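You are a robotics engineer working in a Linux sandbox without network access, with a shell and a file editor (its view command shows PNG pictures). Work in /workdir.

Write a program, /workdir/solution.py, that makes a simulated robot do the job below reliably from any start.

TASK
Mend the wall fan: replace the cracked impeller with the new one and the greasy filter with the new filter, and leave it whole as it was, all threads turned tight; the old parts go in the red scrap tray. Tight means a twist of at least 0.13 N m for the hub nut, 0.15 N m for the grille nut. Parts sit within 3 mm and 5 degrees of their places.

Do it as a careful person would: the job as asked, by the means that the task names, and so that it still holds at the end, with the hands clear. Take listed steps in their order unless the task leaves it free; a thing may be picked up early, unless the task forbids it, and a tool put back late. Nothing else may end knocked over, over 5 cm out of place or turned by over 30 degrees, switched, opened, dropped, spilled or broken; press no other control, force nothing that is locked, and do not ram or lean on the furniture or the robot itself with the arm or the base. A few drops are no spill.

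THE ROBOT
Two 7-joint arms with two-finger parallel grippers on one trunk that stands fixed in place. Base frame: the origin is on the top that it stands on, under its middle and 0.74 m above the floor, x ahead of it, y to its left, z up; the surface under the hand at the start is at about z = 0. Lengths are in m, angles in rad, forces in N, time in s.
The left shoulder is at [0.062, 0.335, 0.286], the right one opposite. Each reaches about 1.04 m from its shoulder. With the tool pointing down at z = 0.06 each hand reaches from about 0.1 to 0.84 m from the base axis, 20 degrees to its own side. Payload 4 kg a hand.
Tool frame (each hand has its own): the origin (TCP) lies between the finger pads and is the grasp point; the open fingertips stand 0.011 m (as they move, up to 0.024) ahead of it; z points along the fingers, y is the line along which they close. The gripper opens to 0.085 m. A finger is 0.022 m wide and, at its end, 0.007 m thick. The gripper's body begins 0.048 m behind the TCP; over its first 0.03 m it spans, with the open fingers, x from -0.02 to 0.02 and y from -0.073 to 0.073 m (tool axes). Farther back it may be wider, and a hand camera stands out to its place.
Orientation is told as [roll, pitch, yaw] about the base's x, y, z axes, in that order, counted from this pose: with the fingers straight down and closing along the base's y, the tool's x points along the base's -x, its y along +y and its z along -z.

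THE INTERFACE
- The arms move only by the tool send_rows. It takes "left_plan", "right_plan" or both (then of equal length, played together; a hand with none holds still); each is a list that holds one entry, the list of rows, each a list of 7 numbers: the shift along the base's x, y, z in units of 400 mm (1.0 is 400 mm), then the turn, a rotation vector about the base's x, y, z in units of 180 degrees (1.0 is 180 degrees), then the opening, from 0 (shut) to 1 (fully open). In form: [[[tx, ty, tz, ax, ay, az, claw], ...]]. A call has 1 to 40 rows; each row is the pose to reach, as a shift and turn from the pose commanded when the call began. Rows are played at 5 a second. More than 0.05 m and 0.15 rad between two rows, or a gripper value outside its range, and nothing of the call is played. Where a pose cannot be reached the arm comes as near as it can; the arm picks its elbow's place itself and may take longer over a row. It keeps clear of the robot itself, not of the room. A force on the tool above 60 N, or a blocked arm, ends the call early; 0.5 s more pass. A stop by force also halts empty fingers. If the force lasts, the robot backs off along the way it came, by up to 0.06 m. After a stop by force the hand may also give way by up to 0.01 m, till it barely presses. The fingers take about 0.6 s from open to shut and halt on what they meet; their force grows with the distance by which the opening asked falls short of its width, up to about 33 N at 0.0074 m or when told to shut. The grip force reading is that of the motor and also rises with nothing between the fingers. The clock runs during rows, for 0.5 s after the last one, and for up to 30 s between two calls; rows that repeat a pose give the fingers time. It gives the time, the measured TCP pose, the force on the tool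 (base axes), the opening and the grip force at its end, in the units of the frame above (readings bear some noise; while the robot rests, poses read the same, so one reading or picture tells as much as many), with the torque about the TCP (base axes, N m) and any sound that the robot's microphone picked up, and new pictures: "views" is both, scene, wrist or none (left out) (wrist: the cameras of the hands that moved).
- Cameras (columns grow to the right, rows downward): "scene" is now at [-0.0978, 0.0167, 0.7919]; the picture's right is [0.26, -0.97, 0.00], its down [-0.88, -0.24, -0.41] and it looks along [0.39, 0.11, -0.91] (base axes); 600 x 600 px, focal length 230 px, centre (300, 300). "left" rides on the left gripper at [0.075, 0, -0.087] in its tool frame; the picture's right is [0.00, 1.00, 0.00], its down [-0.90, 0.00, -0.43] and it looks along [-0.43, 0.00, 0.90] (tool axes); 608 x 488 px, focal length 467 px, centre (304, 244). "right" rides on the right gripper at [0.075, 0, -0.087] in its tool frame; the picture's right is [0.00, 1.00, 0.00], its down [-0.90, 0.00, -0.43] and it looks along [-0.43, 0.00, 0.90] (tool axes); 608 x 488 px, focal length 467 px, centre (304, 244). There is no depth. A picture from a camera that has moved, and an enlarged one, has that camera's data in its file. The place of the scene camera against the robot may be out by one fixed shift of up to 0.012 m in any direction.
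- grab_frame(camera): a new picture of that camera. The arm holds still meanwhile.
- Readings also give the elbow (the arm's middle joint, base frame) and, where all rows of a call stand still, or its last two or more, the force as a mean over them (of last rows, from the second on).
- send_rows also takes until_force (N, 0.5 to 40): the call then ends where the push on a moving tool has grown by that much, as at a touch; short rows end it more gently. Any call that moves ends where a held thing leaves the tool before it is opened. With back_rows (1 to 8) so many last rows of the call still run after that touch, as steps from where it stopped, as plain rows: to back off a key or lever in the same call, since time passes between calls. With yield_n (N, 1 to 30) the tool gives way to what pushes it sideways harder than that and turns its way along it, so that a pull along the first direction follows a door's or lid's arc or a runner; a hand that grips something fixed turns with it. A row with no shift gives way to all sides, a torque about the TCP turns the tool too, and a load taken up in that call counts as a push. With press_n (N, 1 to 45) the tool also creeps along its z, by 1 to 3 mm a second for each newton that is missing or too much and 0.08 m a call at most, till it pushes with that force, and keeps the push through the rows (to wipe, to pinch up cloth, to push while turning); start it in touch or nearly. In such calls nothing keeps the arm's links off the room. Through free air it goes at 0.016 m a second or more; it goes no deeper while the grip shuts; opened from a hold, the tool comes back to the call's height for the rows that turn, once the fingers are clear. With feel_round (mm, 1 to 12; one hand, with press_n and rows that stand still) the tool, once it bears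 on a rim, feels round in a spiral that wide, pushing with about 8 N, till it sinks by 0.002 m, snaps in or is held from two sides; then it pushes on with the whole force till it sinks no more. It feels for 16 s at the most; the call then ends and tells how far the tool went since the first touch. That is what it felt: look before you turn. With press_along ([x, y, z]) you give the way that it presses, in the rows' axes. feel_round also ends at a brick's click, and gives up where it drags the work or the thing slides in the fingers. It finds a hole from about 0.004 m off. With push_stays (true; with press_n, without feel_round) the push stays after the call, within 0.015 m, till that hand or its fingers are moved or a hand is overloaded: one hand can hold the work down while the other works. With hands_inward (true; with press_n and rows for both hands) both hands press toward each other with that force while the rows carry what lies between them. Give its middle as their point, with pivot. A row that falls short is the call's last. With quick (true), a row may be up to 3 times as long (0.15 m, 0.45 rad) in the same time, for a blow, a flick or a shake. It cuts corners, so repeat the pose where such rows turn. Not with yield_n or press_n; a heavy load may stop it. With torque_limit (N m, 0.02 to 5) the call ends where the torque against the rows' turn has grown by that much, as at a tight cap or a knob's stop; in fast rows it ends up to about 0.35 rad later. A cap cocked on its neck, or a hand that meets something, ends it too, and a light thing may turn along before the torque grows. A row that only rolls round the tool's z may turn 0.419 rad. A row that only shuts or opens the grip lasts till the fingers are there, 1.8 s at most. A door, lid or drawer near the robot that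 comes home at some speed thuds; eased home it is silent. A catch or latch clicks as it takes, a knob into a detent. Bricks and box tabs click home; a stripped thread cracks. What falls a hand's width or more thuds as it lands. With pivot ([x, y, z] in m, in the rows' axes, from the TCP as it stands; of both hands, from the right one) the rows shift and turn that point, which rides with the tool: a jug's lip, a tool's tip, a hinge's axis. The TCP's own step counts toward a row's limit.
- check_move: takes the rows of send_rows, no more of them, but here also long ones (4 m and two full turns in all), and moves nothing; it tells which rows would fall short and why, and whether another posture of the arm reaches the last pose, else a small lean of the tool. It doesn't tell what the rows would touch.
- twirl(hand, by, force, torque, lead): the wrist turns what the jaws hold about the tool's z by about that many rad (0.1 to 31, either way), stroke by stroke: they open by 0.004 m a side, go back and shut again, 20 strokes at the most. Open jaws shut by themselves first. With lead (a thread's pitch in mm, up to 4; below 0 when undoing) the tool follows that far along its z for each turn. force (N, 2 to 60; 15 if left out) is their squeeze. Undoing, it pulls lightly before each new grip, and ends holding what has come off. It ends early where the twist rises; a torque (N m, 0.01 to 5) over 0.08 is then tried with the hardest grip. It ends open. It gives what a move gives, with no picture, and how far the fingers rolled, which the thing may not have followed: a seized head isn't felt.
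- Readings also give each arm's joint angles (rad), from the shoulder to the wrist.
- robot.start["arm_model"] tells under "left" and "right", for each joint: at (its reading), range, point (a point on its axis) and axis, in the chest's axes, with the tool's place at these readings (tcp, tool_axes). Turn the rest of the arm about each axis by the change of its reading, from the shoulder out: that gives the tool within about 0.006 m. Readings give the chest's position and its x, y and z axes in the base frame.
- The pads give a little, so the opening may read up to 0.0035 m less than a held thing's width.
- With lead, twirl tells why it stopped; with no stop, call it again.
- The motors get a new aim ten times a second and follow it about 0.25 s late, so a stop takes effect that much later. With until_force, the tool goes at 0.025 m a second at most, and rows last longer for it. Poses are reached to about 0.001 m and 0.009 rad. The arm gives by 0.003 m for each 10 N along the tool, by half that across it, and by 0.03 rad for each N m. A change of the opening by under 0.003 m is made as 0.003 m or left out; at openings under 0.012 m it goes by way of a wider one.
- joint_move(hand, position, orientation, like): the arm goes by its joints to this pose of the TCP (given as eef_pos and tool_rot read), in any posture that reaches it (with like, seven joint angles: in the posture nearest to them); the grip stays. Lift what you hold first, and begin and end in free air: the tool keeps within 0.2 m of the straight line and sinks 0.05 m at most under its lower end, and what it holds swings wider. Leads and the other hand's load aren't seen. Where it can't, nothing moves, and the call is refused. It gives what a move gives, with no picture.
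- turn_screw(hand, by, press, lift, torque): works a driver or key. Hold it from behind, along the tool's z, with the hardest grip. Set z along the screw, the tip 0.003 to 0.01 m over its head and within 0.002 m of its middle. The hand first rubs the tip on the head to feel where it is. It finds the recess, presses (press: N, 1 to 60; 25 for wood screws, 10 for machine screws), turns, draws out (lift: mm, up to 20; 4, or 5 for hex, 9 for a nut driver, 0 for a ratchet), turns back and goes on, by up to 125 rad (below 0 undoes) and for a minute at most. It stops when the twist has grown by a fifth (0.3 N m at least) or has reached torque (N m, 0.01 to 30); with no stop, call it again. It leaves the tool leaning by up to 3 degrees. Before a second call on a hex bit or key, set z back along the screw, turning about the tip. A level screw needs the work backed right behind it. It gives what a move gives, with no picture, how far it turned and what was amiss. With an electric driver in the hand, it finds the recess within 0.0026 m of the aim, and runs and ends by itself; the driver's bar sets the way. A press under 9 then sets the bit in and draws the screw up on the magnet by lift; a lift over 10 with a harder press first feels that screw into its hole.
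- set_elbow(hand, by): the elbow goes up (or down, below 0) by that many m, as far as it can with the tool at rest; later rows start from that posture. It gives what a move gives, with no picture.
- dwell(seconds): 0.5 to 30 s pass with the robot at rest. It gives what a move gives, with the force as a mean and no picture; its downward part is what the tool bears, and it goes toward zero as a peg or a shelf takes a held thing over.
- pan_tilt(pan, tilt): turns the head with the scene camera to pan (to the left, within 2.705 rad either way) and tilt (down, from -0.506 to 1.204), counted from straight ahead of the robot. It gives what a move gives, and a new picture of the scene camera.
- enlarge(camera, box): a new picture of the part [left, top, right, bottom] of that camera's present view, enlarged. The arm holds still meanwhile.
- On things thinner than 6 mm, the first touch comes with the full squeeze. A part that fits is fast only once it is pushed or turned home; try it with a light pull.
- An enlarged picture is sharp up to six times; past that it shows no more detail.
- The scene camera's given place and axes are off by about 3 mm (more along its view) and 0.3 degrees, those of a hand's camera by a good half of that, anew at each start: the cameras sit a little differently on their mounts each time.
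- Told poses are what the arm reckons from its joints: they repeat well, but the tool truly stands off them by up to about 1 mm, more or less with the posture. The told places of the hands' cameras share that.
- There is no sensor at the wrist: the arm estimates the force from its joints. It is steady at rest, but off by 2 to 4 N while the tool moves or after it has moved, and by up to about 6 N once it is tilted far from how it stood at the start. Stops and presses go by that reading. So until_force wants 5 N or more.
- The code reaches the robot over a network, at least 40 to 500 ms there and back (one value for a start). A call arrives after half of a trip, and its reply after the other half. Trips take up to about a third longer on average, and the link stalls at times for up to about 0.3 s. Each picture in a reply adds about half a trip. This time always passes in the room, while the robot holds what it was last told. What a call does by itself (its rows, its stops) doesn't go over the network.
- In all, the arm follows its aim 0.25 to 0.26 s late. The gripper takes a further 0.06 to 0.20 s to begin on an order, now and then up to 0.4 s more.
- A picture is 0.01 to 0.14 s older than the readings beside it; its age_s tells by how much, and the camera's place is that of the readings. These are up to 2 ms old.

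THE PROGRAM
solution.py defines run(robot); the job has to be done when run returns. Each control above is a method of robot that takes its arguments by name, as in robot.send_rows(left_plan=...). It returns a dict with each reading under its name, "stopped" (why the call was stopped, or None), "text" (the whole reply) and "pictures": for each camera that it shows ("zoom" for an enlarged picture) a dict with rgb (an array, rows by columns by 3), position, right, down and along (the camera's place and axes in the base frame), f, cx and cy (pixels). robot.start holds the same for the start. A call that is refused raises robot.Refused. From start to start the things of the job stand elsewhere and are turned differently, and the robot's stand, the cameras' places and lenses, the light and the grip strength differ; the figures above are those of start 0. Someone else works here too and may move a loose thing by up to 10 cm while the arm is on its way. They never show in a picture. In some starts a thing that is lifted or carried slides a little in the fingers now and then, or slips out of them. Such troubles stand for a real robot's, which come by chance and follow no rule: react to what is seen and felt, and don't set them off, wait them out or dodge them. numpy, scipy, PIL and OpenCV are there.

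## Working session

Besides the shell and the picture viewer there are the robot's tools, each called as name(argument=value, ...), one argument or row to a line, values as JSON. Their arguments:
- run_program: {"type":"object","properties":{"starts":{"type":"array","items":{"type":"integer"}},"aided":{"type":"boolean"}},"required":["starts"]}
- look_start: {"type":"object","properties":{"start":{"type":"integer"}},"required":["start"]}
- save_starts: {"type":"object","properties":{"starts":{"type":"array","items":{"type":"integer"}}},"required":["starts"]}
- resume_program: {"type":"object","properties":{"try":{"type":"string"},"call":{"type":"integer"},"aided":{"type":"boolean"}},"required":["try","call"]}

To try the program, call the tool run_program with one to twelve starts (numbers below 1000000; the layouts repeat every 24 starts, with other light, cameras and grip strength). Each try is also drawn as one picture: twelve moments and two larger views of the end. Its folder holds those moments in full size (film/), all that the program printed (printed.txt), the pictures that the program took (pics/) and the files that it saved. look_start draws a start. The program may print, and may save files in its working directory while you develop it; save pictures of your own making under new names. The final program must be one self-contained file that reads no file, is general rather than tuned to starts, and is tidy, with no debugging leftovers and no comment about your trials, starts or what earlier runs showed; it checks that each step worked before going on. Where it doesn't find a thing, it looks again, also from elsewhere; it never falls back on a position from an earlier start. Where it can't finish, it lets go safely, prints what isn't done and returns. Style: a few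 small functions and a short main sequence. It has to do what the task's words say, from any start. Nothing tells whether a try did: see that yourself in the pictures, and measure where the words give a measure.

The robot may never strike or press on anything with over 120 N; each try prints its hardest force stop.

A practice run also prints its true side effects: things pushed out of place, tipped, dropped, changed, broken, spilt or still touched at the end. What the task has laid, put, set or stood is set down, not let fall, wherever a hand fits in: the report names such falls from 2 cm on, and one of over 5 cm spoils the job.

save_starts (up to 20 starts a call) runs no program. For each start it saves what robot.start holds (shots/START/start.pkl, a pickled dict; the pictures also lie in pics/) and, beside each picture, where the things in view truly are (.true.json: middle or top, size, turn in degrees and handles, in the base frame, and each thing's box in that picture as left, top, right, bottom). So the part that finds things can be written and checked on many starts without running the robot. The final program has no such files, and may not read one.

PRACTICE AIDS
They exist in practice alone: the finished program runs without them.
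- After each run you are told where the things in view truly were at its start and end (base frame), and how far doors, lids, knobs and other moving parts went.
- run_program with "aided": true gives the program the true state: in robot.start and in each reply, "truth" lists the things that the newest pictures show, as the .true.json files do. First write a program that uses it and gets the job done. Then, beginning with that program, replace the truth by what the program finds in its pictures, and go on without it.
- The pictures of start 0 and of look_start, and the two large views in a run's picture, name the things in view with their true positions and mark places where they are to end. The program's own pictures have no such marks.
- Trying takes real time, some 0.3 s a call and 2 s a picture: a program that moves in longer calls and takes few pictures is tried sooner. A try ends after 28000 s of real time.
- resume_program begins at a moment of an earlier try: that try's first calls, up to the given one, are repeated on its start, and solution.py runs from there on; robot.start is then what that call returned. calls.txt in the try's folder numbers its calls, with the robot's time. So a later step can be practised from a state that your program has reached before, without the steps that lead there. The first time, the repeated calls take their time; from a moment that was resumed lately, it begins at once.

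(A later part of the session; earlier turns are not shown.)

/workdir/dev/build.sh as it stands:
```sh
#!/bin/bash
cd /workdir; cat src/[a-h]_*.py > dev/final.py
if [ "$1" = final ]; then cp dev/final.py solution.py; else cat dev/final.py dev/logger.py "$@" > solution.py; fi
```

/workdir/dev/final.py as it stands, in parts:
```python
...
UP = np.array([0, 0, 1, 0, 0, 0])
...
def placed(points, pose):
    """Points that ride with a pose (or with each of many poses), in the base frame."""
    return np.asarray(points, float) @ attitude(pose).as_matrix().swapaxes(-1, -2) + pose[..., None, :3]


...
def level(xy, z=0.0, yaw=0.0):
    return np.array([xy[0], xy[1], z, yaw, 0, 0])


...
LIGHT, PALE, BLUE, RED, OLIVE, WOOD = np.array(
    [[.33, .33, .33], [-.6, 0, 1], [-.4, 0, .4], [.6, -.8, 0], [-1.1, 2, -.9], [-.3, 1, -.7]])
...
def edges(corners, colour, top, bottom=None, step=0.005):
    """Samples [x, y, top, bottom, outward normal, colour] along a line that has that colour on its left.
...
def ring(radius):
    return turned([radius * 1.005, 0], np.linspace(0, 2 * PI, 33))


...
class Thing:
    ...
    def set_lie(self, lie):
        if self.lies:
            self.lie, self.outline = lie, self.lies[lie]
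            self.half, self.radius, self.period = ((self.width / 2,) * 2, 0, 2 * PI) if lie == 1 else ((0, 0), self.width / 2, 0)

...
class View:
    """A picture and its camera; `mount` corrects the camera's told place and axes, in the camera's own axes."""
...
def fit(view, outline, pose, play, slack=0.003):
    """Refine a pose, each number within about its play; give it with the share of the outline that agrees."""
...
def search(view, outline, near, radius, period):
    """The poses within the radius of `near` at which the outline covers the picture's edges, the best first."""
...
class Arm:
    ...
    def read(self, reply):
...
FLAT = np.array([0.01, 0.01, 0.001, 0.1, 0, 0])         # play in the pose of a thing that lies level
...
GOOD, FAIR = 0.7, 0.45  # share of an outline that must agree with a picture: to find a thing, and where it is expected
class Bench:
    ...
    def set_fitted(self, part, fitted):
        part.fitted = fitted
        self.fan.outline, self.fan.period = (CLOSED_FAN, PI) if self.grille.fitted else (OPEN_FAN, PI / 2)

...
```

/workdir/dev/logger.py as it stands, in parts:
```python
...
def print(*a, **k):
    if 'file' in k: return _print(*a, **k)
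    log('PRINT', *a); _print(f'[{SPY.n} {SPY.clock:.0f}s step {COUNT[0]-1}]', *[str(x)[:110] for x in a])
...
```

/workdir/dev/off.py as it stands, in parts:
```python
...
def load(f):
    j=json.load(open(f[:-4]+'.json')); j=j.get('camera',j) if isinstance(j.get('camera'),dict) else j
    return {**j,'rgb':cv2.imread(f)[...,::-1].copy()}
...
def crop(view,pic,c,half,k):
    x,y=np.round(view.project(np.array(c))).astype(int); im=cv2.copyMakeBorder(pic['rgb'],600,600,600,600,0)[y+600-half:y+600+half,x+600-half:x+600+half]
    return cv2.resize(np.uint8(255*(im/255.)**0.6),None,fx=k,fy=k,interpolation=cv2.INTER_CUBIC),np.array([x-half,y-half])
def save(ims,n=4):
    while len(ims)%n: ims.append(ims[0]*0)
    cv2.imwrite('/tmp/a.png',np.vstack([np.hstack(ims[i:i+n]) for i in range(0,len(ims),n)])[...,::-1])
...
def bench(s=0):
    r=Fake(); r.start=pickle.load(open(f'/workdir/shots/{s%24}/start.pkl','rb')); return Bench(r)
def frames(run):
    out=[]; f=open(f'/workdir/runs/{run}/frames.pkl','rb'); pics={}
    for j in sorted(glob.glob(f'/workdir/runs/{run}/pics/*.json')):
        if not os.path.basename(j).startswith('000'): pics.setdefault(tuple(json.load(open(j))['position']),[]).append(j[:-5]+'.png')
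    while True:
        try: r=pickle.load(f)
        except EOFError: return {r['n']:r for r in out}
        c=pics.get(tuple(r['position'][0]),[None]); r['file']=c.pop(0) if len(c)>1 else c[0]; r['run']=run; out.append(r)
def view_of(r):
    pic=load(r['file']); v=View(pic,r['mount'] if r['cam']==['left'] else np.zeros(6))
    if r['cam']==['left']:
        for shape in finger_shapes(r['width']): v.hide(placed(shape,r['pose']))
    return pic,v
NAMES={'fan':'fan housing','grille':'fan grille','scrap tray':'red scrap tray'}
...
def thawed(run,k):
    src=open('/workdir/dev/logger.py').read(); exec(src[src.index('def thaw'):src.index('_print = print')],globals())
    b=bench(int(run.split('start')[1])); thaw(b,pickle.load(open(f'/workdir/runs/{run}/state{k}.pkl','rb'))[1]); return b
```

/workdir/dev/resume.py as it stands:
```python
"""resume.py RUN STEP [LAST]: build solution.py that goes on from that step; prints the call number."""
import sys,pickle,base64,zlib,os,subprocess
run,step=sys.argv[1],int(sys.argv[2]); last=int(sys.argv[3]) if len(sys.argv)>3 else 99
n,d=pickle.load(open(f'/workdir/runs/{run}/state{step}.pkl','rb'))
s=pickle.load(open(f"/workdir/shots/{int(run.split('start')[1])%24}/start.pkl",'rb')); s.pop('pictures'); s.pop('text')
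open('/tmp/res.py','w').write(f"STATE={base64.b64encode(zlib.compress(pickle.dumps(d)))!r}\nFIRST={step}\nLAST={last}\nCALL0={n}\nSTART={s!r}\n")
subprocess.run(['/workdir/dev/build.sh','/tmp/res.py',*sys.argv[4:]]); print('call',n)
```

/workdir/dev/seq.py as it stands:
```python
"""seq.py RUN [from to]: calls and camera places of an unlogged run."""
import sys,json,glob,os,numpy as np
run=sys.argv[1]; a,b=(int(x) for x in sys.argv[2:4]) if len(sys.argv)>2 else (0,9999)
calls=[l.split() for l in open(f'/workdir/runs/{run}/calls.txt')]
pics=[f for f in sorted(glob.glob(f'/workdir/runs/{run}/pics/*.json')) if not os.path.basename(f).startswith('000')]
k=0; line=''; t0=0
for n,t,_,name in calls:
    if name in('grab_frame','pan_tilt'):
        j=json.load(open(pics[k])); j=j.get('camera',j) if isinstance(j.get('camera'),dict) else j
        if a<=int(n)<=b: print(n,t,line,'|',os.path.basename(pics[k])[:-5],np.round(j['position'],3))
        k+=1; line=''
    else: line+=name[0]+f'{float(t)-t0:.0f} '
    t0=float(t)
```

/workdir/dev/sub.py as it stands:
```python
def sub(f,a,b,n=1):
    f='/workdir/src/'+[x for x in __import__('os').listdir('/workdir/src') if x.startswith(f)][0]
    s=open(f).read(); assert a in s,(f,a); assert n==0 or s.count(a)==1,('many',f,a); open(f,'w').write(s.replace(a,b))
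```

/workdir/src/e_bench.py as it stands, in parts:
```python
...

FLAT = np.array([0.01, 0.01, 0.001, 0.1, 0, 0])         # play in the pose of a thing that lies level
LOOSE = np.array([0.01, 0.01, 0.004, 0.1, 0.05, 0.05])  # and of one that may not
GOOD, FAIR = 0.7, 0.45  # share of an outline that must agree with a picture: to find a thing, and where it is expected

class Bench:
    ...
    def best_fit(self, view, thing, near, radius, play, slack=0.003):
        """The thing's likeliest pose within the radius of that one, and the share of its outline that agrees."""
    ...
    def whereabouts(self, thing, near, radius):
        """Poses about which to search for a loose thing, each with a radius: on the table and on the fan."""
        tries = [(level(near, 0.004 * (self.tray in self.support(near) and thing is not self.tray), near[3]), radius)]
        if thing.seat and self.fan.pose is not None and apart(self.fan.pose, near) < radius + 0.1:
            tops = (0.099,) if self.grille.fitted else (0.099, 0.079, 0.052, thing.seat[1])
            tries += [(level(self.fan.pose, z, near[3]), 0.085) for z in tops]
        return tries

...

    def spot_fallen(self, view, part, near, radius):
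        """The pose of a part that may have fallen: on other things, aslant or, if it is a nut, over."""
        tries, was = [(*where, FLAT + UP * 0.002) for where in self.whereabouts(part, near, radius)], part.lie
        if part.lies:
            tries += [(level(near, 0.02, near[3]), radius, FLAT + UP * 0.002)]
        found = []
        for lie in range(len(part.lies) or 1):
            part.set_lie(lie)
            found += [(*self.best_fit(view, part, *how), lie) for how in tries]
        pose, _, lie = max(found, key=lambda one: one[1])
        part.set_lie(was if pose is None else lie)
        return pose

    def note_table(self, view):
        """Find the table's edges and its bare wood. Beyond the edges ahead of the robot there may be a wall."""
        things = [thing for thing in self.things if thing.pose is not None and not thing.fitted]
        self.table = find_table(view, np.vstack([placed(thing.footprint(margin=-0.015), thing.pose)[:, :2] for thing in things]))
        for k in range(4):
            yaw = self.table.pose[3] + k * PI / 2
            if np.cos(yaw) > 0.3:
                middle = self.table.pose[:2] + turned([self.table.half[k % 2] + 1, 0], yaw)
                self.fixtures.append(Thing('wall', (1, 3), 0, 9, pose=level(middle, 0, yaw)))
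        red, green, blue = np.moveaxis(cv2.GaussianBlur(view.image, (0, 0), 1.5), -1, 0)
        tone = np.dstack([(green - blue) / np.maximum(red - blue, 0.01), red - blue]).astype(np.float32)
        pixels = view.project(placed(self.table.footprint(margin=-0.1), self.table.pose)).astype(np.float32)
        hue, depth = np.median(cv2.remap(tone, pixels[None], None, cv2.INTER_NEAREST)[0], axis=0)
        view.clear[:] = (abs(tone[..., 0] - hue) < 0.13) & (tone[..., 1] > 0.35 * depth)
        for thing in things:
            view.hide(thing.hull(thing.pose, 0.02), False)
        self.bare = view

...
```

```bash
cd /workdir; grep -n "SHOT\|TIPPED" runs/047*/log.txt | cut -c1-170; tail -48 runs/047*/log.txt | cut -c1-230
```

```text
117:[ 242  856.9] TIPPED 1 (276.0 -105.2 2.7 | 0.275 0.000 0.000) ([0.274, -0.104, 0.013], 90)
121:[ 244  858.7] SHOT 1 ['0.50 z-2', '1.00 z3 y-0.00', '0.35 z-2'] ([0.274, -0.104, 0.013], 90)
127:[ 248  865.2] SHOT 1 ['0.50 z1', '0.91 z5 y-0.02', '0.42 z0'] ([0.274, -0.104, 0.013], 90)
136:[ 255  877.1] SHOT 1 ['0.47 z0', '1.00 z3 y-0.02', '0.35 z-0'] ([0.274, -0.104, 0.013], 90)
[ 242  856.9]   < spot hub nut z0.000 r0.120 [1.0, 0.0, 0.0, 0.0] (276.0 -105.2 2.7 | 0.275 0.000 0.000) ERR (2.0 -1.2 -1.3) yaw -89.3 tilt 90 0.5s
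[ 242  856.9] TIPPED 1 (276.0 -105.2 2.7 | 0.275 0.000 0.000) ([0.274, -0.104, 0.013], 90)
[ 242  856.9] > hover  (276.0 -105.2 2.7 | 0.275 0.000 0.000) 0.11 -3.142
[ 242  856.9]   > travel  (284.8 -123.2 110.0 | -4.255 0.000 0.000) 0.07
[ 243  858.7]     . send_ left_=1 (284.8 -123.0 130.3 | 2.030 0.002 -0.003) f [0.3, -1.0, -1.6] tz -0.05 w 0.0705 el [ 1.1   0.64 -0.02  1.56  0.02  0.94 -0.01] 
[ 244  858.7] SHOT 1 ['0.50 z-2', '1.00 z3 y-0.00', '0.35 z-2'] ([0.274, -0.104, 0.013], 90)
[ 244  858.7] > hover  (276.0 -105.2 2.7 | 0.275 0.000 0.000) 0.11 -1.6
[ 244  858.7]   > travel  (294.2 -96.9 110.0 | -2.714 0.000 0.000) 0.07
[ 245  862.3]     . send_ left_=12 (294.3 -96.8 130.2 | -2.717 -0.005 0.005) f [-0.6, -2.0, -1.0] tz -0.06 w 0.0705 el [ 1.3   0.61  0.37  1.64 -0.27  0.93 -1.26] 
[ 246  863.7]     . joint  (294.7 -96.6 130.2 | -2.719 -0.003 0.004) f [-0.3, -1.4, -2.1] tz -0.1 w 0.0705 el [ 1.18  0.6   0.18  1.64 -0.13  0.91 -1.38] 
[ 247  865.2]     . joint  (295.2 -96.9 130.2 | -2.717 -0.003 0.003) f [-0.9, -0.9, -1.2] tz -0.11 w 0.0705 el [ 1.06  0.6   0.    1.63 -0.    0.91 -1.48] 
[ 248  865.2] SHOT 1 ['0.50 z1', '0.91 z5 y-0.02', '0.42 z0'] ([0.274, -0.104, 0.013], 90)
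[ 248  865.2] > hover  (276.0 -105.2 2.7 | 0.275 0.000 0.000) 0.2 -4.4
[ 248  865.2]   > travel  (261.7 -119.1 200.0 | -5.514 0.000 0.000) 0.07
[ 249  868.6]     . send_ left_=11 (278.9 -108.0 130.0 | 2.166 -0.002 0.006) f [0.2, -0.5, -0.1] tz -0.1 w 0.0705 el [ 0.87  0.64 -0.36  1.61  0.26  0.94 -0.35] 
[ 250  870.0]     . joint  (279.5 -108.2 129.7 | 2.169 -0.002 0.005) f [-0.7, -1.6, 0.4] tz -0.02 w 0.0705 el [ 0.97  0.62 -0.2   1.61  0.14  0.92 -0.25] 
[ 251  871.3]     . joint  (279.9 -108.0 130.1 | 2.169 -0.002 0.005) f [-1.0, -1.4, -1.0] tz -0.21 w 0.0705 el [ 1.1   0.61  0.    1.61 -0.01  0.92 -0.12] 
[ 252  874.4]     . send_ left_=12 (261.1 -119.0 221.0 | 0.765 -0.002 0.000) f [-0.6, -1.0, -1.9] tz -0.23 w 0.0705 el [ 0.89  0.55 -0.42  1.46  0.23  1.19  1.04] 
[ 253  875.7]     . joint  (261.0 -118.7 220.7 | 0.763 -0.002 0.004) f [0.2, -0.8, -2.1] tz -0.09 w 0.0705 el [ 1.    0.52 -0.24  1.46  0.13  1.18  1.12] 
[ 254  877.1]     . joint  (261.4 -118.7 221.0 | 0.763 -0.002 0.004) f [-0.5, -0.7, -1.1] tz -0.13 w 0.0705 el [ 1.13  0.51 -0.02  1.47  0.01  1.17  1.22] 
[ 255  877.1] SHOT 1 ['0.47 z0', '1.00 z3 y-0.02', '0.35 z-0'] ([0.274, -0.104, 0.013], 90)
[ 255  877.1] > pick  hub nut 
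[ 255  877.1]   > approach  hub nut 
[ 255  877.1]     > travel  (276.0 -105.2 99.2 | -4.438 0.000 0.000) 0.07
[ 256  883.9]       . send_ left_=11 (275.7 -105.2 119.4 | 1.848 -0.004 -0.002) f [-0.6, -2.4, -0.7] tz -0.07 w 0.0705 el [ 1.27  0.62  0.26  1.65 -0.19  0.9   0.35] 
[ 256  883.9]     > find  hub nut
[ 257  883.9]       < spot hub nut z0.000 r0.120 [0.5, 0.0, 0.0, 1.0, 0.0, 0.0, 0.35, 0.0, 0.0, 0.5, 0.0, 0.0, 0.91, 0.0, 0.0, 0.42, 0.0, 0.0, 0.47, 0.0, 0.0, 1.0, 0.0, 0.0, 0.35, 0.0, 0.0, 1.0, 0.0, 0.0, 0.0] (275.8 -105.3 2.7 | 
[ 258  887.0]     . send_ left_=1 (275.9 -105.2 119.6 | 1.827 0.006 -0.005) f [-0.4, -2.3, -1.1] tz -0.18 w 0.0505 el [ 1.27  0.62  0.25  1.66 -0.18  0.88  0.36] 
[ 259  887.9]     . send_ left_=1 (275.9 -105.4 119.6 | 1.827 0.000 0.007) f [-0.4, -2.1, -1.1] tz -0.12 w 0.0505 el [ 1.26  0.62  0.24  1.65 -0.19  0.9   0.37] 
[ 260  892.4]     . send_ left_=19 until=7 (276.1 -105.9 28.9 | 1.827 -0.004 -0.002) f [-0.7, -0.6, -0.3] tz 0.0 w 0.0505 el [ 1.25  0.78  0.21  1.71 -0.23  0.68  0.4 ] 
[ 260  892.4]     < lower goal (275.8 -105.3 9.2 | -4.455 0.000 0.000) height -0.3 0.0s
[ 261  892.4]     < spot hub nut z0.003 r0.005 [0.71] (276.1 -105.9 3.3 | 0.256 0.000 0.000) ERR (2.1 -1.9 -0.7) yaw -90.3 tilt 90 0.1s
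[ 261  892.4]   > take_hold  hub nut
[ 262  894.0]     . send_ left_=1 (276.2 -105.9 29.1 | 1.827 -0.004 -0.002) f [-0.8, -0.5, -0.1] tz 0.0 w 0.018 el [ 1.25  0.78  0.21  1.71 -0.23  0.68  0.4 ] 
[ 263  894.0]     < measure_hold hub nut [0.86, 0.0] (278.9 -109.8 10.1 | 0.237 -0.006 0.047) ERR (3.0 -6.2 6.1) yaw -84.4 tilt 92 off (-4.5 -1.6 1.0) 0.0s
[ 263  894.0]   > lift 
[ 264  895.5]     . send_ left_=3 until=10 (276.2 -105.5 40.8 | 1.827 -0.004 -0.002) f [0.3, 0.2, -1.0] tz -0.27 w 0.018 el [ 1.25  0.76  0.22  1.71 -0.22  0.71  0.4 ] 
[ 264  895.5] > set_down  
[ 264  895.5]   > travel  (276.5 -100.9 13.8 | -4.427 0.043 0.005)
[ 265  896.8]     . send_ left_=1 (276.0 -100.3 33.8 | 1.859 0.047 0.005) f [0.2, -0.8, -0.9] tz -0.08 w 0.018 el [ 1.22  0.74  0.19  1.78 -0.26  0.6   0.41] 
[ 266  896.8]   < measure_hold hub nut [0.86, 0.0, 0.86] (278.8 -104.7 15.0 | 0.261 0.004 -0.005) ERR (2.8 -5.6 6.0) yaw -85.0 tilt 92 off (-4.1 -1.5 1.0) 0.0s
[ 267  898.0]   . send_ left_=1 (276.5 -100.0 33.5 | 1.859 0.044 -0.002) f [0.1, -0.5, -0.9] tz -0.12 w 0.018 el [ 1.23  0.74  0.2   1.78 -0.25  0.6   0.41] 
[ 268  899.4]   . send_ left_=10 until=7 (276.4 -101.1 29.4 | 1.866 0.035 0.000) f [0.3, -0.6, 0.6] tz -0.15 w 0.018 el [ 1.23  0.76  0.2   1.77 -0.26  0.61  0.4 ] stopped in row 4 (left hand): the force on the tool changed by as 
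[ 268  899.4]   < lower goal (276.7 -101.3 -1.2 | -4.419 0.042 0.001) height 10.6 0.0s
[ 269  900.3]   . send_ left_=1 (276.5 -100.8 44.0 | 1.866 0.035 0.000) f [0.4, -2.1, -1.7] tz -0.31 w 0.018 el [ 1.24  0.73  0.21  1.76 -0.24  0.64  0.39] 
[ 269  900.3]   ! set_down Trouble('something is in the way of the hub nut')
[ 269  900.3] PRINT Trouble: something is in the way of the hub nut
[ 269  900.3] PRINT Not done: take off the hub nut; scrap the cracked impeller; fit the new impeller; tighten the hub nut; fit the new filter; fit the grille; tighten the first grille nut; tighten the second grille nut; put the fa
```

```bash
cd /workdir; cat > /tmp/e.py <<'E'
import sys; sys.path.insert(0,'dev')
from sub import sub
sub('g',"    if share > FAIR:\n        bench.hold","    if share > FAIR and not part.lie:\n        bench.hold")
sub('b',"[(0.0128, 0), (0.0128, 0.0135), (0.009, 0.0163), (0.004, 0.018)]","[(0.0131, -0.0002), (0.0131, 0.0137), (0.0092, 0.0165), (0.004, 0.0182)]")
E
python3 /tmp/e.py; python3 dev/resume.py 037_start2 7 7 dev/tip.py
```

```text
call 163
```

resume_program(
  try="037_start2",
  call=163,
  aided=true,
)

```text
start 2: the program ran to its end; ended at 957 s after 144 calls; force stops 0; side effects: none; picture: runs/048_start2/film.png
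truly, at the start (base frame, m): fan housing middle [0.287, 0.478, 0.055], turned -126.0 degrees; new impeller middle [0.374, 0.281, 0.012], turned -76.0 degrees; new filter middle [0.248, 0.046, 0.011], turned -160.0 degrees; fan grille middle [0.287, 0.478, 0.097], turned -126.0 degrees; grille nut middle [0.331, 0.538, 0.107], turned -126.0 degrees; grille nut middle [0.244, 0.418, 0.107], turned -126.0 degrees; greasy filter middle [0.287, 0.478, 0.083], turned -126.0 degrees; red scrap tray top [0.566, 0.481, 0.004], turned -135.0 degrees; leaflet middle [0.6, 0.217, 0.133], turned -135.0 degrees; red scrap tray middle [0.566, 0.481, 0.013], turned -135.0 degrees
truly, at the end (base frame, m): fan housing middle [0.283, 0.487, 0.055], turned -81.0 degrees; new impeller middle [0.374, 0.281, 0.012], turned -76.0 degrees; new filter middle [0.187, 0.107, 0.011], turned -160.0 degrees; fan grille middle [0.46, 0.676, 0.018], turned -135.0 degrees; hub nut middle [0.275, -0.102, 0.009], turned 33.0 degrees; grille nut middle [0.361, -0.065, 0.008], turned -158.0 degrees; grille nut middle [0.281, 0.196, 0.008], turned -91.0 degrees; greasy filter middle [0.521, 0.435, 0.015], turned -135.0 degrees
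tipped 1 ([0.275, -0.104, 0.013], 90)
tipped 2 ([0.275, -0.102, 0.009], 180)
back 0 ([0.275, -0.102, 0.009], 180)
[307 956s step 16] The fan is mended.
```

```bash
cd /workdir; grep -n "SHOT\|TIPPED\|spot_fallen" runs/048*/log.txt | cut -c1-190; cat > /tmp/t.py <<'E'
exec(open('/workdir/dev/off.py').read())
fr=frames('048_start2'); b=bench(2); ims=[]
ns=sorted(fr); 
for n in ns[1:4]+ns[-6:]+ns[-13:-10]:
    r=fr[n]; pic,v=view_of(r); t=[t for t in r['truth'] if t['name']=='hub nut']
    if t: ims.append(crop(v,pic,t[0]['centre'],80,2)[0]); print(n,t[0]['tilt'],end='; ')
save(ims,4)
E
dev/build.sh final; python3 /tmp/t.py
```

```text
119:[ 244  852.6] TIPPED 1 (276.6 -103.7 -0.5 | 0.288 0.000 0.000) ([0.275, -0.104, 0.013], 90)
123:[ 246  854.4] SHOT 1 ['0.56 z-2', '1.00 z-0 y-0.00', '0.39 z-3'] ([0.275, -0.104, 0.013], 90)
129:[ 250  860.8] SHOT 1 ['0.47 z1', '0.89 z2 y-0.02', '0.36 z-0'] ([0.275, -0.104, 0.013], 90)
138:[ 257  872.7] SHOT 1 ['0.56 z1', '1.00 z-0 y-0.03', '0.42 z0'] ([0.275, -0.104, 0.013], 90)
197:[ 293  936.6] TIPPED 2 (274.3 -103.2 2.0 | -2.860 0.000 0.000) ([0.275, -0.102, 0.009], 180)
201:[ 295  938.0] SHOT 2 ['0.96 z4', '0.38 z1 y1.95', '0.82 z2'] ([0.275, -0.102, 0.009], 180)
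207:[ 299  944.3] SHOT 2 ['1.00 z4', '0.44 z1 y2.93', '0.85 z2'] ([0.275, -0.102, 0.009], 180)
216:[ 306  956.2] SHOT 2 ['1.00 z3', '0.50 z1 y1.23', '1.00 z2'] ([0.275, -0.102, 0.009], 180)
218:[ 307  956.2]   < spot_fallen hub nut lie 0 r0.120 [1.0, 1.0, 1.0, 1.0, 1.0, 0.96] (274.5 -102.7 3.4 | -2.860 0.000 0.000) ERR (-0.5 -0.7 3.4) yaw 0.0 tilt 180 1.3s
169 0; 193 0; 203 0; 282 90; 293 180; 295 180; 299 180; 306 180; 307 180; 259 90; 263 90; 265 90; 
```

View /tmp/a.png

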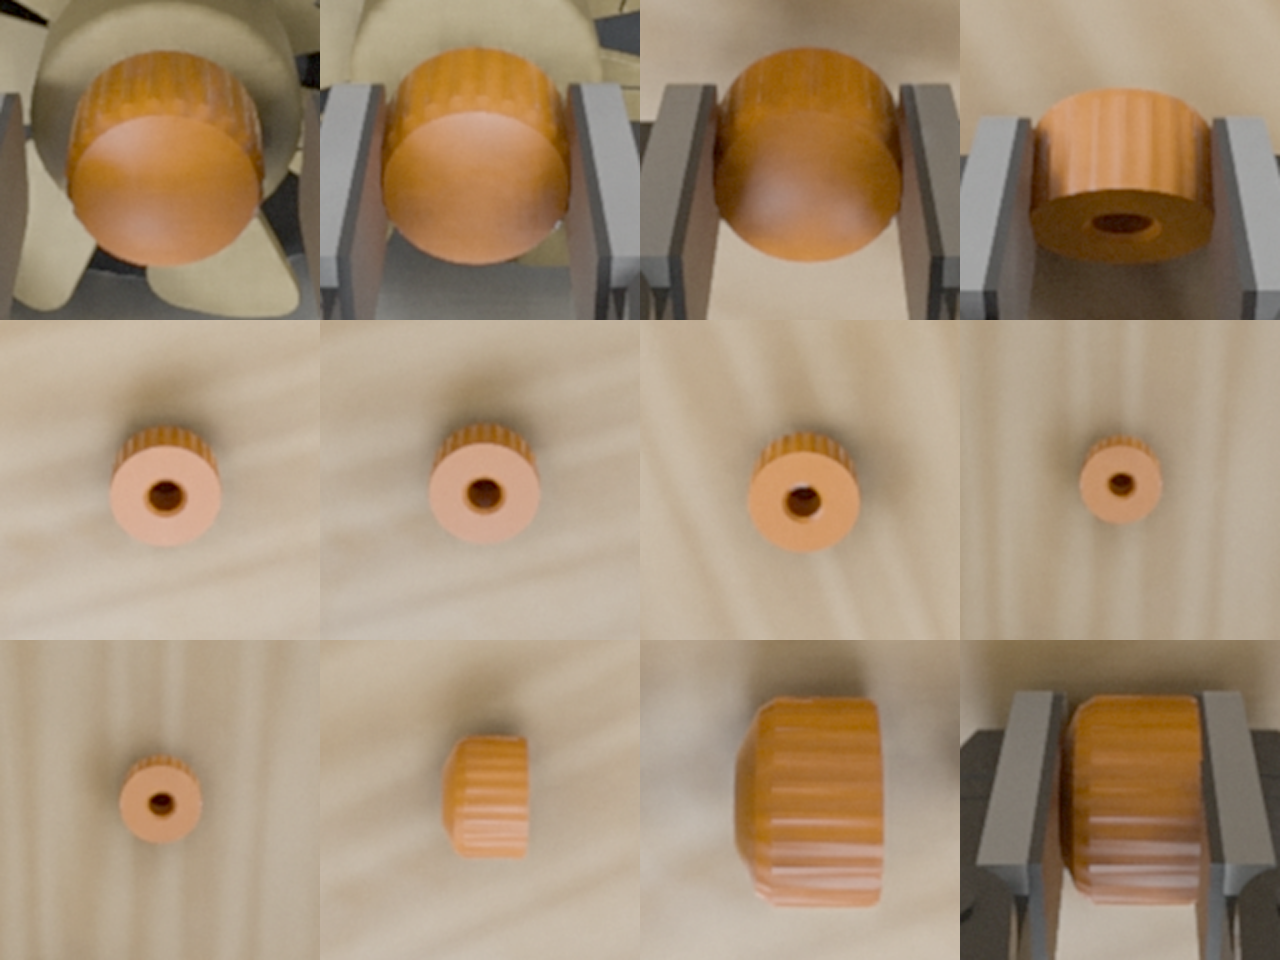

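```bash
cd /workdir; cat > /tmp/t.py <<'E'
exec(open('/workdir/dev/off.py').read())
fr=frames('048_start2'); b=bench(2); nut=b.hub_nut
cases=[]
for n,r in fr.items():
    t=[t for t in r['truth'] or [] if t['name']=='hub nut' and 'centre' in t]
    if t and t[0]['tilt'] in (0,180) and r['pose'][2]>0.08 and t[0]['centre'][2]<0.02: cases.append((n,t[0]['tilt'],view_of(r)[1],level(t[0]['centre'])))
print([(c[0],c[1]) for c in cases])
P=(FLAT+UP*.002)*(1,1,1,0,0,0)
for R,lo in ((0.0128,0.004),(0.013,0.004),(0.0131,0.005)):
  for rb,zb in ((0.004,0.018),(0.0036,0.017),(0.0033,0.017),(0.0047,0.018)):
    o=np.vstack([edges(ring(R), RED, 0.018, lo), edges(ring(rb)[::2], -LIGHT, zb)])
    print(R,rb,' '.join('%.2f/%d'%(s,round(p[2]*1000)) for p,s in (fit(c[2],o,c[3],P,0.0037) for c in cases)),len(o))
o=nut.lies[0]; print('lie0',' '.join('%.2f/%d'%(s,round(p[2]*1000)) for p,s in (fit(c[2],o,c[3],P,0.0037) for c in cases)),[len(o) for o in nut.lies],[len(o) for o in b.nuts[0].lies])
E
python3 /tmp/t.py
```

```text
[(208, 0), (210, 0), (224, 0), (227, 0), (293, 180), (295, 180), (299, 180), (306, 180), (307, 180)]
0.0128 0.004 0.67/-3 0.66/-3 0.67/-2 0.67/-2 0.84/2 0.85/2 0.92/2 1.00/2 1.00/2 48
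0.0128 0.0036 0.68/-3 0.66/-3 0.67/-3 0.68/-2 0.82/2 0.78/2 0.90/2 0.92/3 0.90/2 48
0.0128 0.0033 0.68/-3 0.66/-3 0.67/-3 0.68/-2 0.65/2 0.64/2 0.75/2 0.77/3 0.83/2 48
0.0128 0.0047 0.67/-3 0.66/-3 0.67/-2 0.67/-2 0.88/2 0.91/2 0.90/2 0.92/2 0.92/2 48
0.013 0.004 0.67/-5 0.66/-5 0.67/-5 0.67/-4 0.80/0 0.85/0 0.90/0 1.00/0 1.00/0 48
0.013 0.0036 0.68/-5 0.66/-5 0.67/-5 0.68/-4 0.78/0 0.72/0 0.88/0 0.92/0 0.90/0 48
0.013 0.0033 0.68/-5 0.66/-5 0.67/-5 0.68/-4 0.63/0 0.64/0 0.73/0 0.77/0 0.81/0 48
0.013 0.0047 0.67/-5 0.66/-5 0.67/-5 0.67/-4 0.88/0 0.93/0 0.90/0 0.92/0 0.92/-1 48
0.0131 0.004 0.67/-5 0.66/-5 0.67/-5 0.67/-5 0.86/0 0.89/0 0.92/0 1.00/0 1.00/0 48
0.0131 0.0036 0.68/-5 0.66/-5 0.67/-5 0.68/-5 0.78/1 0.76/0 0.90/0 0.90/0 0.90/0 48
0.0131 0.0033 0.68/-5 0.66/-5 0.67/-5 0.68/-5 0.61/0 0.66/0 0.69/0 0.79/0 0.85/0 48
0.0131 0.0047 0.67/-5 0.66/-5 0.67/-5 0.67/-5 0.88/0 0.93/0 0.90/0 0.94/-1 0.94/-1 48
lie0 1.00/0 0.99/0 1.00/0 1.00/0 0.95/4 0.96/4 1.00/4 1.00/3 1.00/3 [32, 44, 48] [48, 43, 48]
```

```bash
cd /workdir; cat > /tmp/e.py <<'E'
import sys; sys.path.insert(0,'dev')
from sub import sub
sub('b',"edges(ring(0.0128), RED, 0.018, 0.004), edges(ring(0.004)[::2], -LIGHT, 0.018)","edges(ring(0.0131), RED, 0.018, 0.005), edges(ring(0.0044)[::2], -LIGHT, 0.018)")
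sub('e',"pose, _, lie = max(found, key=lambda one: one[1])","pose, _, lie = max(found, key=lambda one: one[1] * (len(part.lies[one[2]]) if part.lies else 1) ** 0.5)")
E
python3 /tmp/e.py; dev/build.sh final; cat dev/slips.py | head -30; grep -h "SLIP" runs/037*/log.txt | cut -c14-200 | awk '{$1=$1};1' | head -80
```

```text
import re,glob,sys,numpy as np
for f in sorted(sum([glob.glob(f'/workdir/runs/{a}_*/log.txt') for a in sys.argv[1:]],[])):
    t0=None; path=[]
    for l in open(f):
        m=re.match(r'\[\s*(\d+)\s+([\d.]+)\]\s+(.*)',l)
        if not m: continue
        t=float(m[2]); s=m[3]
        if s.startswith('> take_hold'): part=s[12:].strip()
        p=re.search(r'^\. \w+.*?\(([-\d.]+) ([-\d.]+) ([-\d.]+) \|',s)
        if p: pos=np.array([float(x) for x in p.groups()]); path.append(pos)
        if s.startswith('> lift'): t0=t; path=path[-1:]
        if p and 'held thing left' in s and t0:
            P=np.array(path); print(f.split('/')[-2],part,f'dt {t-t0:.1f}s path {np.linalg.norm(np.diff(P,axis=0),axis=1).sum():.0f} rise {P[-1,2]-P[0,2]:.0f} side {np.linalg.norm((P[-1]-P[0])[:2]):.0f}')
SLIP grille from (125.6 -42.3 139.8) to ('(70.8 -11.8 110.0)', 10) NOT FOUND (300.2 235.9 0.0 | 2.036 0.000 0.000)
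SLIP hub nut from (-124.8 11.2 139.4) to ('(-73.0 -0.3 108.0)', 15) found (274.0 90.1 84.1 | 0.762 0.000 0.000)
SLIP grille from (220.3 47.6 139.8) to ('(212.4 55.7 31.0)', 7) NOT FOUND (369.6 527.0 0.0 | 0.741 0.000 0.000)
SLIP new impeller from (25.8 72.8 140.3) to ('(-40.9 180.8 12.0)', 180) NOT FOUND (281.8 378.1 0.0 | 1.817 0.000 0.000)
SLIP new filter from (-249.4 67.8 50.2) to ('(-297.7 98.5 11.0)', 0) found (216.5 138.1 2.7 | -0.313 0.000 0.000)
SLIP grille from (-548.3 -10.7 177.0) to ('(-556.8 -10.1 18.0)', 0) found (340.3 -113.8 0.2 | -0.710 0.000 0.000)
SLIP grille nut from (-14.0 -81.6 139.9) to ('(36.1 -137.4 8.0)', 0) found (431.7 486.5 2.7 | 2.204 0.000 0.000)
SLIP grille nut from (-162.5 -37.9 119.8) to ('(-174.8 -36.4 8.0)', 0) found (336.0 267.8 0.6 | -0.408 0.000 0.000)
SLIP grille nut from (-84.8 -26.3 140.1) to ('(-28.7 -49.2 107.0)', 180) NOT FOUND (206.1 39.8 0.0 | 0.447 0.000 0.000)
SLIP hub nut from (94.1 -66.7 139.3) to [] NOT FOUND (416.0 392.6 0.0 | 1.054 0.000 0.000)
SLIP new impeller from (-145.5 -6.3 139.9) to ('(-155.5 -41.6 12.0)', 0) found (347.6 339.4 -0.0 | 0.325 0.000 0.000)
SLIP hub nut from (-386.7 58.0 64.2) to [] NOT FOUND (286.1 94.9 0.0 | -0.554 0.000 0.000)
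SLIP grille nut from (52.6 -28.5 140.3) to ('(73.5 -0.6 107.0)', 0) NOT FOUND (325.7 243.7 0.0 | 1.226 0.000 0.000)
SLIP grille nut from (-166.7 98.1 65.5) to ('(-198.3 115.9 8.0)', 180) found (114.4 -163.3 -0.6 | 0.645 0.000 0.000)
SLIP grille nut from (-44.4 -4.2 139.9) to ('(-11.4 37.6 107.0)', 180) NOT FOUND (312.2 279.1 0.0 | 0.090 0.000 0.000)
SLIP hub nut from (141.6 11.7 139.0) to [] NOT FOUND (298.2 88.7 0.0 | -2.811 0.000 0.000)
```

```bash
cd /workdir; cat > /tmp/t.py <<'E'
exec(open('/workdir/dev/off.py').read())
ims=[]
for run,name,n0 in (('037_start0','grille',141),('037_start10','grille',141),('037_start12','new impeller',0)):
    fr=frames(run); k=0
    for n,r in fr.items():
        t=[t for t in r['truth'] or [] if t['name']==NAMES.get(name,name) and 'centre' in t]
        if n>=n0 and t and t[0]['tilt']>3 and r['file'] and k<4:
            k+=1; print(run,n,t[0]['centre'],t[0]['tilt'],t[0]['yaw'],r['pose'][:3]); ims.append(cv2.resize(load(r['file'])['rgb'],None,fx=.55,fy=.55,interpolation=cv2.INTER_AREA))
save(ims,4)
E
python3 /tmp/t.py; ls runs/038_start55/pics | wc -l; cat runs/038_start55/printed.txt | cut -c1-200; ls runs | grep -E "^0(39|40|41)"
```

```text
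037_start0 141 [0.27, 0.181, 0.11] 10 -77.0 [0.3089 0.2174 0.1999]
037_start0 143 [0.27, 0.181, 0.11] 10 -77.0 [0.3147 0.2506 0.2596]
037_start0 146 [0.27, 0.181, 0.11] 10 -77.0 [0.2949 0.2171 0.26  ]
037_start0 148 [0.27, 0.181, 0.11] 10 -77.0 [0.3565 0.2105 0.2602]
037_start10 141 [0.359, 0.523, 0.031] 7 -153.0 [0.3839 0.5401 0.2   ]
037_start10 145 [0.359, 0.523, 0.031] 7 -153.0 [0.3677 0.5471 0.2598]
037_start10 148 [0.359, 0.523, 0.031] 7 -153.0 [0.3823 0.5111 0.2605]
037_start10 150 [0.359, 0.523, 0.031] 7 -153.0 [0.3221 0.516  0.2603]
037_start12 249 [0.155, 0.372, 0.012] 180 -1.0 [0.3011 0.3814 0.2002]
037_start12 251 [0.155, 0.372, 0.012] 180 -1.0 [0.2867 0.3975 0.2602]
037_start12 255 [0.155, 0.372, 0.012] 180 -1.0 [0.2877 0.3593 0.2598]
037_start12 257 [0.155, 0.372, 0.012] 180 -1.0 [0.3821 0.3662 0.26  ]
214
Trouble: the grille nut has not come off
Trouble: something is in the way of the grille nut
Trouble: stopped in row 11 (left hand): the held thing left the tool; the commanded pose is now the measured one
Trouble: the fingers did not get round the greasy filter
Trouble: the fingers did not get round the greasy filter
Trouble: the fingers did not get round the greasy filter
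Trouble: the fingers did not get round the greasy filter
Trouble: the fingers did not get round the greasy filter
Not done: scrap the greasy filter; take off the hub nut; scrap the cracked impeller; fit the new impeller; tighten the hub nut; fit the new filter; fit the grille; tighten the first grille nut; tighte
039_start55
040_start55
041_start55
```

View /tmp/a.png

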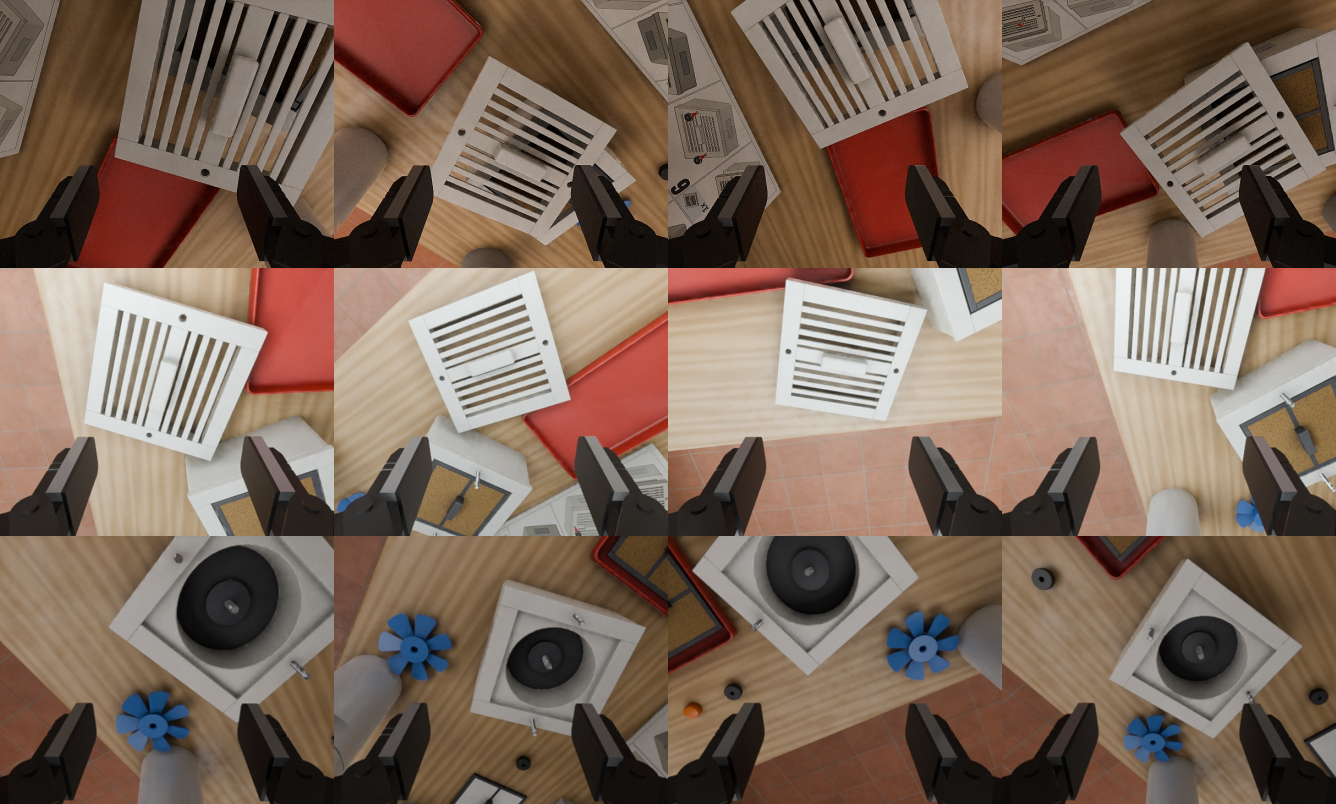

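```bash
cd /workdir; cat > /tmp/t.py <<'E'
exec(open('/workdir/dev/off.py').read())
def restore(b,r):
    for t,(n,p,f) in zip(b.things,r['things']): t.pose,t.fitted=p,f
    b.set_fitted(b.grille,b.grille.fitted)
WIDE=np.array([0.02,0.02,0.02,0.1,0.25,0.25])
for run,name,ns in (('037_start0','grille',(141,143,146,148)),('037_start10','grille',(141,145,148,150))):
    fr=frames(run); b=thawed(run,5)
    for n in ns:
        r=fr[n]; restore(b,r); part=b.grille; pic,v=view_of(r); t=[t for t in r['truth'] if t['name']=='fan grille'][0]; out=[]; t0=time.time()
        for z in (0,0.025,0.05,0.075,0.1,0.125):
            near=level(part.pose,z,part.pose[3])
            g=search(v,part.outline,near,0.12,part.period)[:2]
            fits=[fit(v,part.outline,fit(v,part.outline,p,WIDE,0.008)[0],WIDE,0.003) for p in g]
            p,s=max(fits,key=lambda f:f[1]); out.append('%.2f e%.0f t%.0f'%(s,1000*np.linalg.norm(placed([(0,0,.018)],p)[0]-t['centre']),np.degrees(np.hypot(*p[4:]))))
        print(run,n,' | '.join(out),'%.1fs'%(time.time()-t0))
E
python3 /tmp/t.py; python3 dev/seq.py 038_start55 | tail -70 | head -40 | cut -c1-160
```

```text
037_start0 141 0.22 e119 t11 | 0.24 e90 t20 | 0.30 e78 t10 | 0.35 e30 t12 | 0.95 e0 t10 | 0.35 e31 t12 2.8s
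037_start0 143 0.31 e125 t12 | 0.30 e70 t2 | 0.30 e21 t4 | 0.37 e71 t3 | 0.96 e1 t10 | 0.96 e1 t10 2.8s
037_start0 146 0.25 e114 t9 | 0.39 e50 t14 | 0.33 e50 t10 | 1.00 e0 t10 | 1.00 e0 t10 | 0.33 e43 t11 2.9s
037_start0 148 0.28 e124 t13 | 0.26 e72 t4 | 0.37 e38 t13 | 0.92 e0 t10 | 0.92 e0 t10 | 0.35 e39 t12 2.9s
037_start10 141 0.99 e1 t7 | 0.99 e1 t7 | 0.35 e47 t10 | 0.17 e66 t24 | 0.16 e84 t4 | 0.18 e108 t4 2.9s
037_start10 145 1.00 e1 t7 | 1.00 e1 t7 | 0.36 e79 t8 | 0.32 e91 t15 | 0.31 e147 t24 | 0.24 e126 t10 2.8s
037_start10 148 0.99 e1 t7 | 0.99 e1 t7 | 0.38 e82 t9 | 0.23 e61 t18 | 0.20 e85 t5 | 0.26 e130 t29 2.9s
037_start10 150 0.98 e1 t7 | 0.98 e1 t7 | 0.41 e46 t12 | 0.38 e60 t15 | 0.28 e85 t21 | 0.27 e134 t14 2.9s
189 720.5 s2 s3 s4 j1 j1  | 230_left [0.586 0.422 0.347]
191 723.9 s3  | 232_left [0.332 0.242 0.281]
195 731.8 s3 s1 s4  | 236_left [0.333 0.243 0.192]
197 733.3 s1  | 238_left [0.332 0.243 0.193]
203 743.6 s3 s3 s1 s1 s2  | 245_left [0.503 0.398 0.308]
205 746.2 s2  | 247_left [0.59  0.428 0.348]
207 749.0 s3  | 249_left [0.484 0.376 0.234]
211 755.9 s2 s1 s4  | 253_left [0.483 0.375 0.146]
214 759.1 s2 s2  | 256_left [0.484 0.374 0.234]
218 766.2 s2 s1 s4  | 260_left [0.485 0.374 0.144]
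221 769.4 s2 s2  | 263_left [0.484 0.375 0.234]
225 776.2 s2 s1 s4  | 267_left [0.484 0.376 0.146]
228 778.9 s2 s1  | 271_left [0.485 0.375 0.235]
232 785.8 s2 s1 s4  | 275_left [0.484 0.375 0.145]
235 788.8 s1 s2  | 278_left [0.485 0.376 0.234]
239 795.7 s2 s1 s4  | 282_left [0.485 0.376 0.145]
242 798.7 s1 s2  | 285_left [0.485 0.376 0.234]
246 805.7 s2 s1 s4  | 289_left [0.485 0.376 0.145]
251 811.6 s2 s1 s1 s2  | 294_left [0.59  0.428 0.348]
253 814.3 s3  | 296_left [0.484 0.376 0.234]
257 821.2 s2 s1 s4  | 301_left [0.484 0.376 0.145]
260 824.3 s1 s2  | 304_left [0.485 0.376 0.234]
264 830.7 s1 s1 s4  | 308_left [0.485 0.376 0.145]
267 833.7 s1 s2  | 311_left [0.486 0.376 0.235]
271 840.9 s2 s1 s4  | 315_left [0.485 0.376 0.145]
274 844.0 s2 s2  | 318_left [0.485 0.375 0.235]
278 850.9 s2 s1 s4  | 322_left [0.485 0.376 0.145]
281 854.1 s2 s2  | 325_left [0.485 0.376 0.234]
285 861.2 s2 s1 s4  | 329_left [0.484 0.375 0.145]
288 864.2 s1 s2  | 332_left [0.484 0.376 0.234]
292 871.1 s2 s1 s4  | 337_left [0.484 0.376 0.145]
297 877.1 s2 s1 s1 s2  | 342_left [0.59  0.428 0.347]
299 879.8 s3  | 344_left [0.484 0.376 0.235]
303 886.7 s2 s1 s4  | 348_left [0.485 0.375 0.145]
306 889.9 s2 s2  | 351_left [0.485 0.375 0.234]
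310 896.8 s2 s1 s4  | 355_left [0.484 0.376 0.146]
313 900.0 s2 s2  | 358_left [0.485 0.376 0.234]
317 907.0 s2 s1 s4  | 362_left [0.485 0.376 0.145]
320 910.1 s2 s2  | 365_left [0.486 0.374 0.234]
324 917.0 s2 s1 s4  | 370_left [0.485 0.376 0.145]
```

```bash
cd /workdir; python3 dev/slips.py $(ls runs | cut -c1-3 | sort -u | grep -v "^03[3-7]\|^04" | tr '\n' ' ') 2>&1 | cut -c1-120; for r in 032 038; do grep -l "left the tool" runs/${r}_*/printed.txt | wc -l; cat runs/${r}_*/printed.txt | grep -c "left the tool"; done
```

```text
025_start20 greasy filter dt 2.1s path 34 rise 34 side 0
025_start6 new impeller dt 2.2s path 13 rise 13 side 1
026_start20 new filter dt 3.6s path 69 rise 41 side 28
026_start22 greasy filter dt 1.8s path 24 rise 24 side 0
026_start7 grille dt 3.1s path 56 rise 50 side 6
028_start12 grille dt 3.3s path 116 rise 88 side 73
028_start6 greasy filter dt 3.4s path 54 rise 54 side 1
028_start6 fan dt 4.2s path 28 rise 13 side 13
028_start8 grille nut dt 12.4s path 693 rise 38 side 42
030_start17 hub nut dt 8.4s path 323 rise -46 side 219
030_start17 cracked impeller dt 33.8s path 1307 rise 70 side 170
030_start8 grille dt 1.5s path 22 rise 21 side 0
031_start13 grille nut dt 3.3s path 127 rise 102 side 71
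031_start13 grille nut dt 3.6s path 113 rise 84 side 71
031_start16 fan dt 3.2s path 73 rise 15 side 58
031_start17 grille dt 1.8s path 24 rise 24 side 0
031_start7 grille dt 2.7s path 49 rise 49 side 0
031_start9 grille nut dt 9.0s path 291 rise -49 side 246
3
3
3
4
```

```bash
cd /workdir; cat > /tmp/e.py <<'E'
import sys; sys.path.insert(0,'dev')
from sub import sub
s=open('src/e_bench.py').read()
a,b=s.index("    def spot_fallen"),s.index("    def note_table")
s=s[:a]+'''    def spot_fallen(self, view, part, near, radius):
        """The pose of a part that may have fallen: on other things, aslant or, if it is a nut, over."""
        tries, was = [(*where, FLAT + UP * 0.002) for where in self.whereabouts(part, near, radius)], part.lie
        if part.lies:
            tries += [(level(near, 0.02, near[3]), radius, FLAT + UP * 0.002)]
        else:
            tries += [(level(near, z, near[3]), radius, ASLANT, 0.008) for z in np.arange(0.01, 0.12, 0.02)]
        found = []
        for lie, how in product(range(len(part.lies) or 1), tries):
            part.set_lie(lie)
            pose, share = self.best_fit(view, part, *how)
            found.append((share * len(part.outline) ** 0.5 * (0.95 if how[2] is ASLANT else 1), pose, lie))
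        _, pose, lie = max(found, key=lambda one: one[0])
        part.set_lie(was if pose is None else lie)
        return pose

'''+s[b:]
open('src/e_bench.py','w').write(s)
sub('e','''FLAT = np.array([0.01, 0.01, 0.001, 0.1, 0, 0])         # play in the pose of a thing that lies level
LOOSE = np.array([0.01, 0.01, 0.004, 0.1, 0.05, 0.05])  # and of one that may not
''','''FLAT = np.array([0.01, 0.01, 0.001, 0.1, 0, 0])         # play in the pose of a thing that lies level,
LOOSE = np.array([0.01, 0.01, 0.004, 0.1, 0.05, 0.05])  # of one that may not,
ASLANT = np.array([0.02, 0.02, 0.02, 0.1, 0.25, 0.25])  # and of one that has fallen
''')
E
python3 /tmp/e.py; dev/build.sh final; cat >> dev/off.py <<'E'
def restore(b,r):
    for t,(n,p,f) in zip(b.things,r['things']): t.pose,t.fitted=p,f
    b.set_fitted(b.grille,b.grille.fitted)
E
cat > /tmp/t.py <<'E'
exec(open('/workdir/dev/off.py').read())
for run,name,ns in (('037_start0','grille',(141,143,146,148)),('037_start10','grille',(141,145,148,150))):
    fr=frames(run); b=thawed(run,5)
    for n in ns:
        r=fr[n]; restore(b,r); part=b.grille; pic,v=view_of(r); t=[t for t in r['truth'] if t['name']=='fan grille'][0]; t0=time.time()
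        p=b.spot_fallen(v,part,part.pose,0.12 if n==141 else 0.25)
        print(run,n,p is not None and 'e%.1f t%.0f'%(1000*np.linalg.norm(placed([(0,0,.018)],p)[0]-t['centre']),np.degrees(np.hypot(*p[4:]))),'%.1fs'%(time.time()-t0))
b=bench(55); part=b.old_filter; part.fitted=False; b.tray.pose=level((0.55,0.42),0,0.5)
for f in ('234','236','249','256','263'):
    g=glob.glob(f'runs/038_start55/pics/{f}_left.png')
    if g:
        v=View(load(g[0])); part.pose=level((0.485,0.376),0.004); print(f,b.spot_fallen(v,part,part.pose,0.12))
ims=[]
for run,name,n0 in (('037_start5','grille nut',114),('037_start16','grille nut',119),('037_start23','grille nut',80),('037_start1','hub nut',205)):
    fr=frames(run); k=0
    for n,r in fr.items():
        t=[t for t in r['truth'] or [] if t['name']==name and 'centre' in t and t['tilt']>3]
        if n>=n0 and t and r['file'] and k<4:
            k+=1; pic,v=view_of(r); print(run,n,t[0]['centre'],t[0]['tilt'],r['pose'][2].round(2)); ims.append(crop(v,pic,t[0]['centre'],80,2)[0])
save(ims,4)
E
python3 /tmp/t.py
```

```text
037_start0 141 e0.5 t10 5.4s
037_start0 143 e1.3 t10 7.2s
037_start0 146 e0.4 t10 7.0s
037_start0 148 e0.3 t10 7.0s
037_start10 141 e1.1 t7 3.6s
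037_start10 145 e1.1 t7 7.1s
037_start10 148 e1.1 t7 7.0s
037_start10 150 e0.7 t7 7.3sTraceback (most recent call last):
  File "/tmp/t.py", line 12, in <module>
    v=View(load(g[0])); part.pose=level((0.485,0.376),0.004); print(f,b.spot_fallen(v,part,part.pose,0.12))
                                                                      ~~~~~~~~~~~~~^^^^^^^^^^^^^^^^^^^^^^^
  File "<string>", line 659, in spot_fallen
  File "<string>", line 617, in best_fit
  File "<string>", line 605, in could_lie
  File "<string>", line 605, in <genexpr>
TypeError: 'NoneType' object is not subscriptable
```

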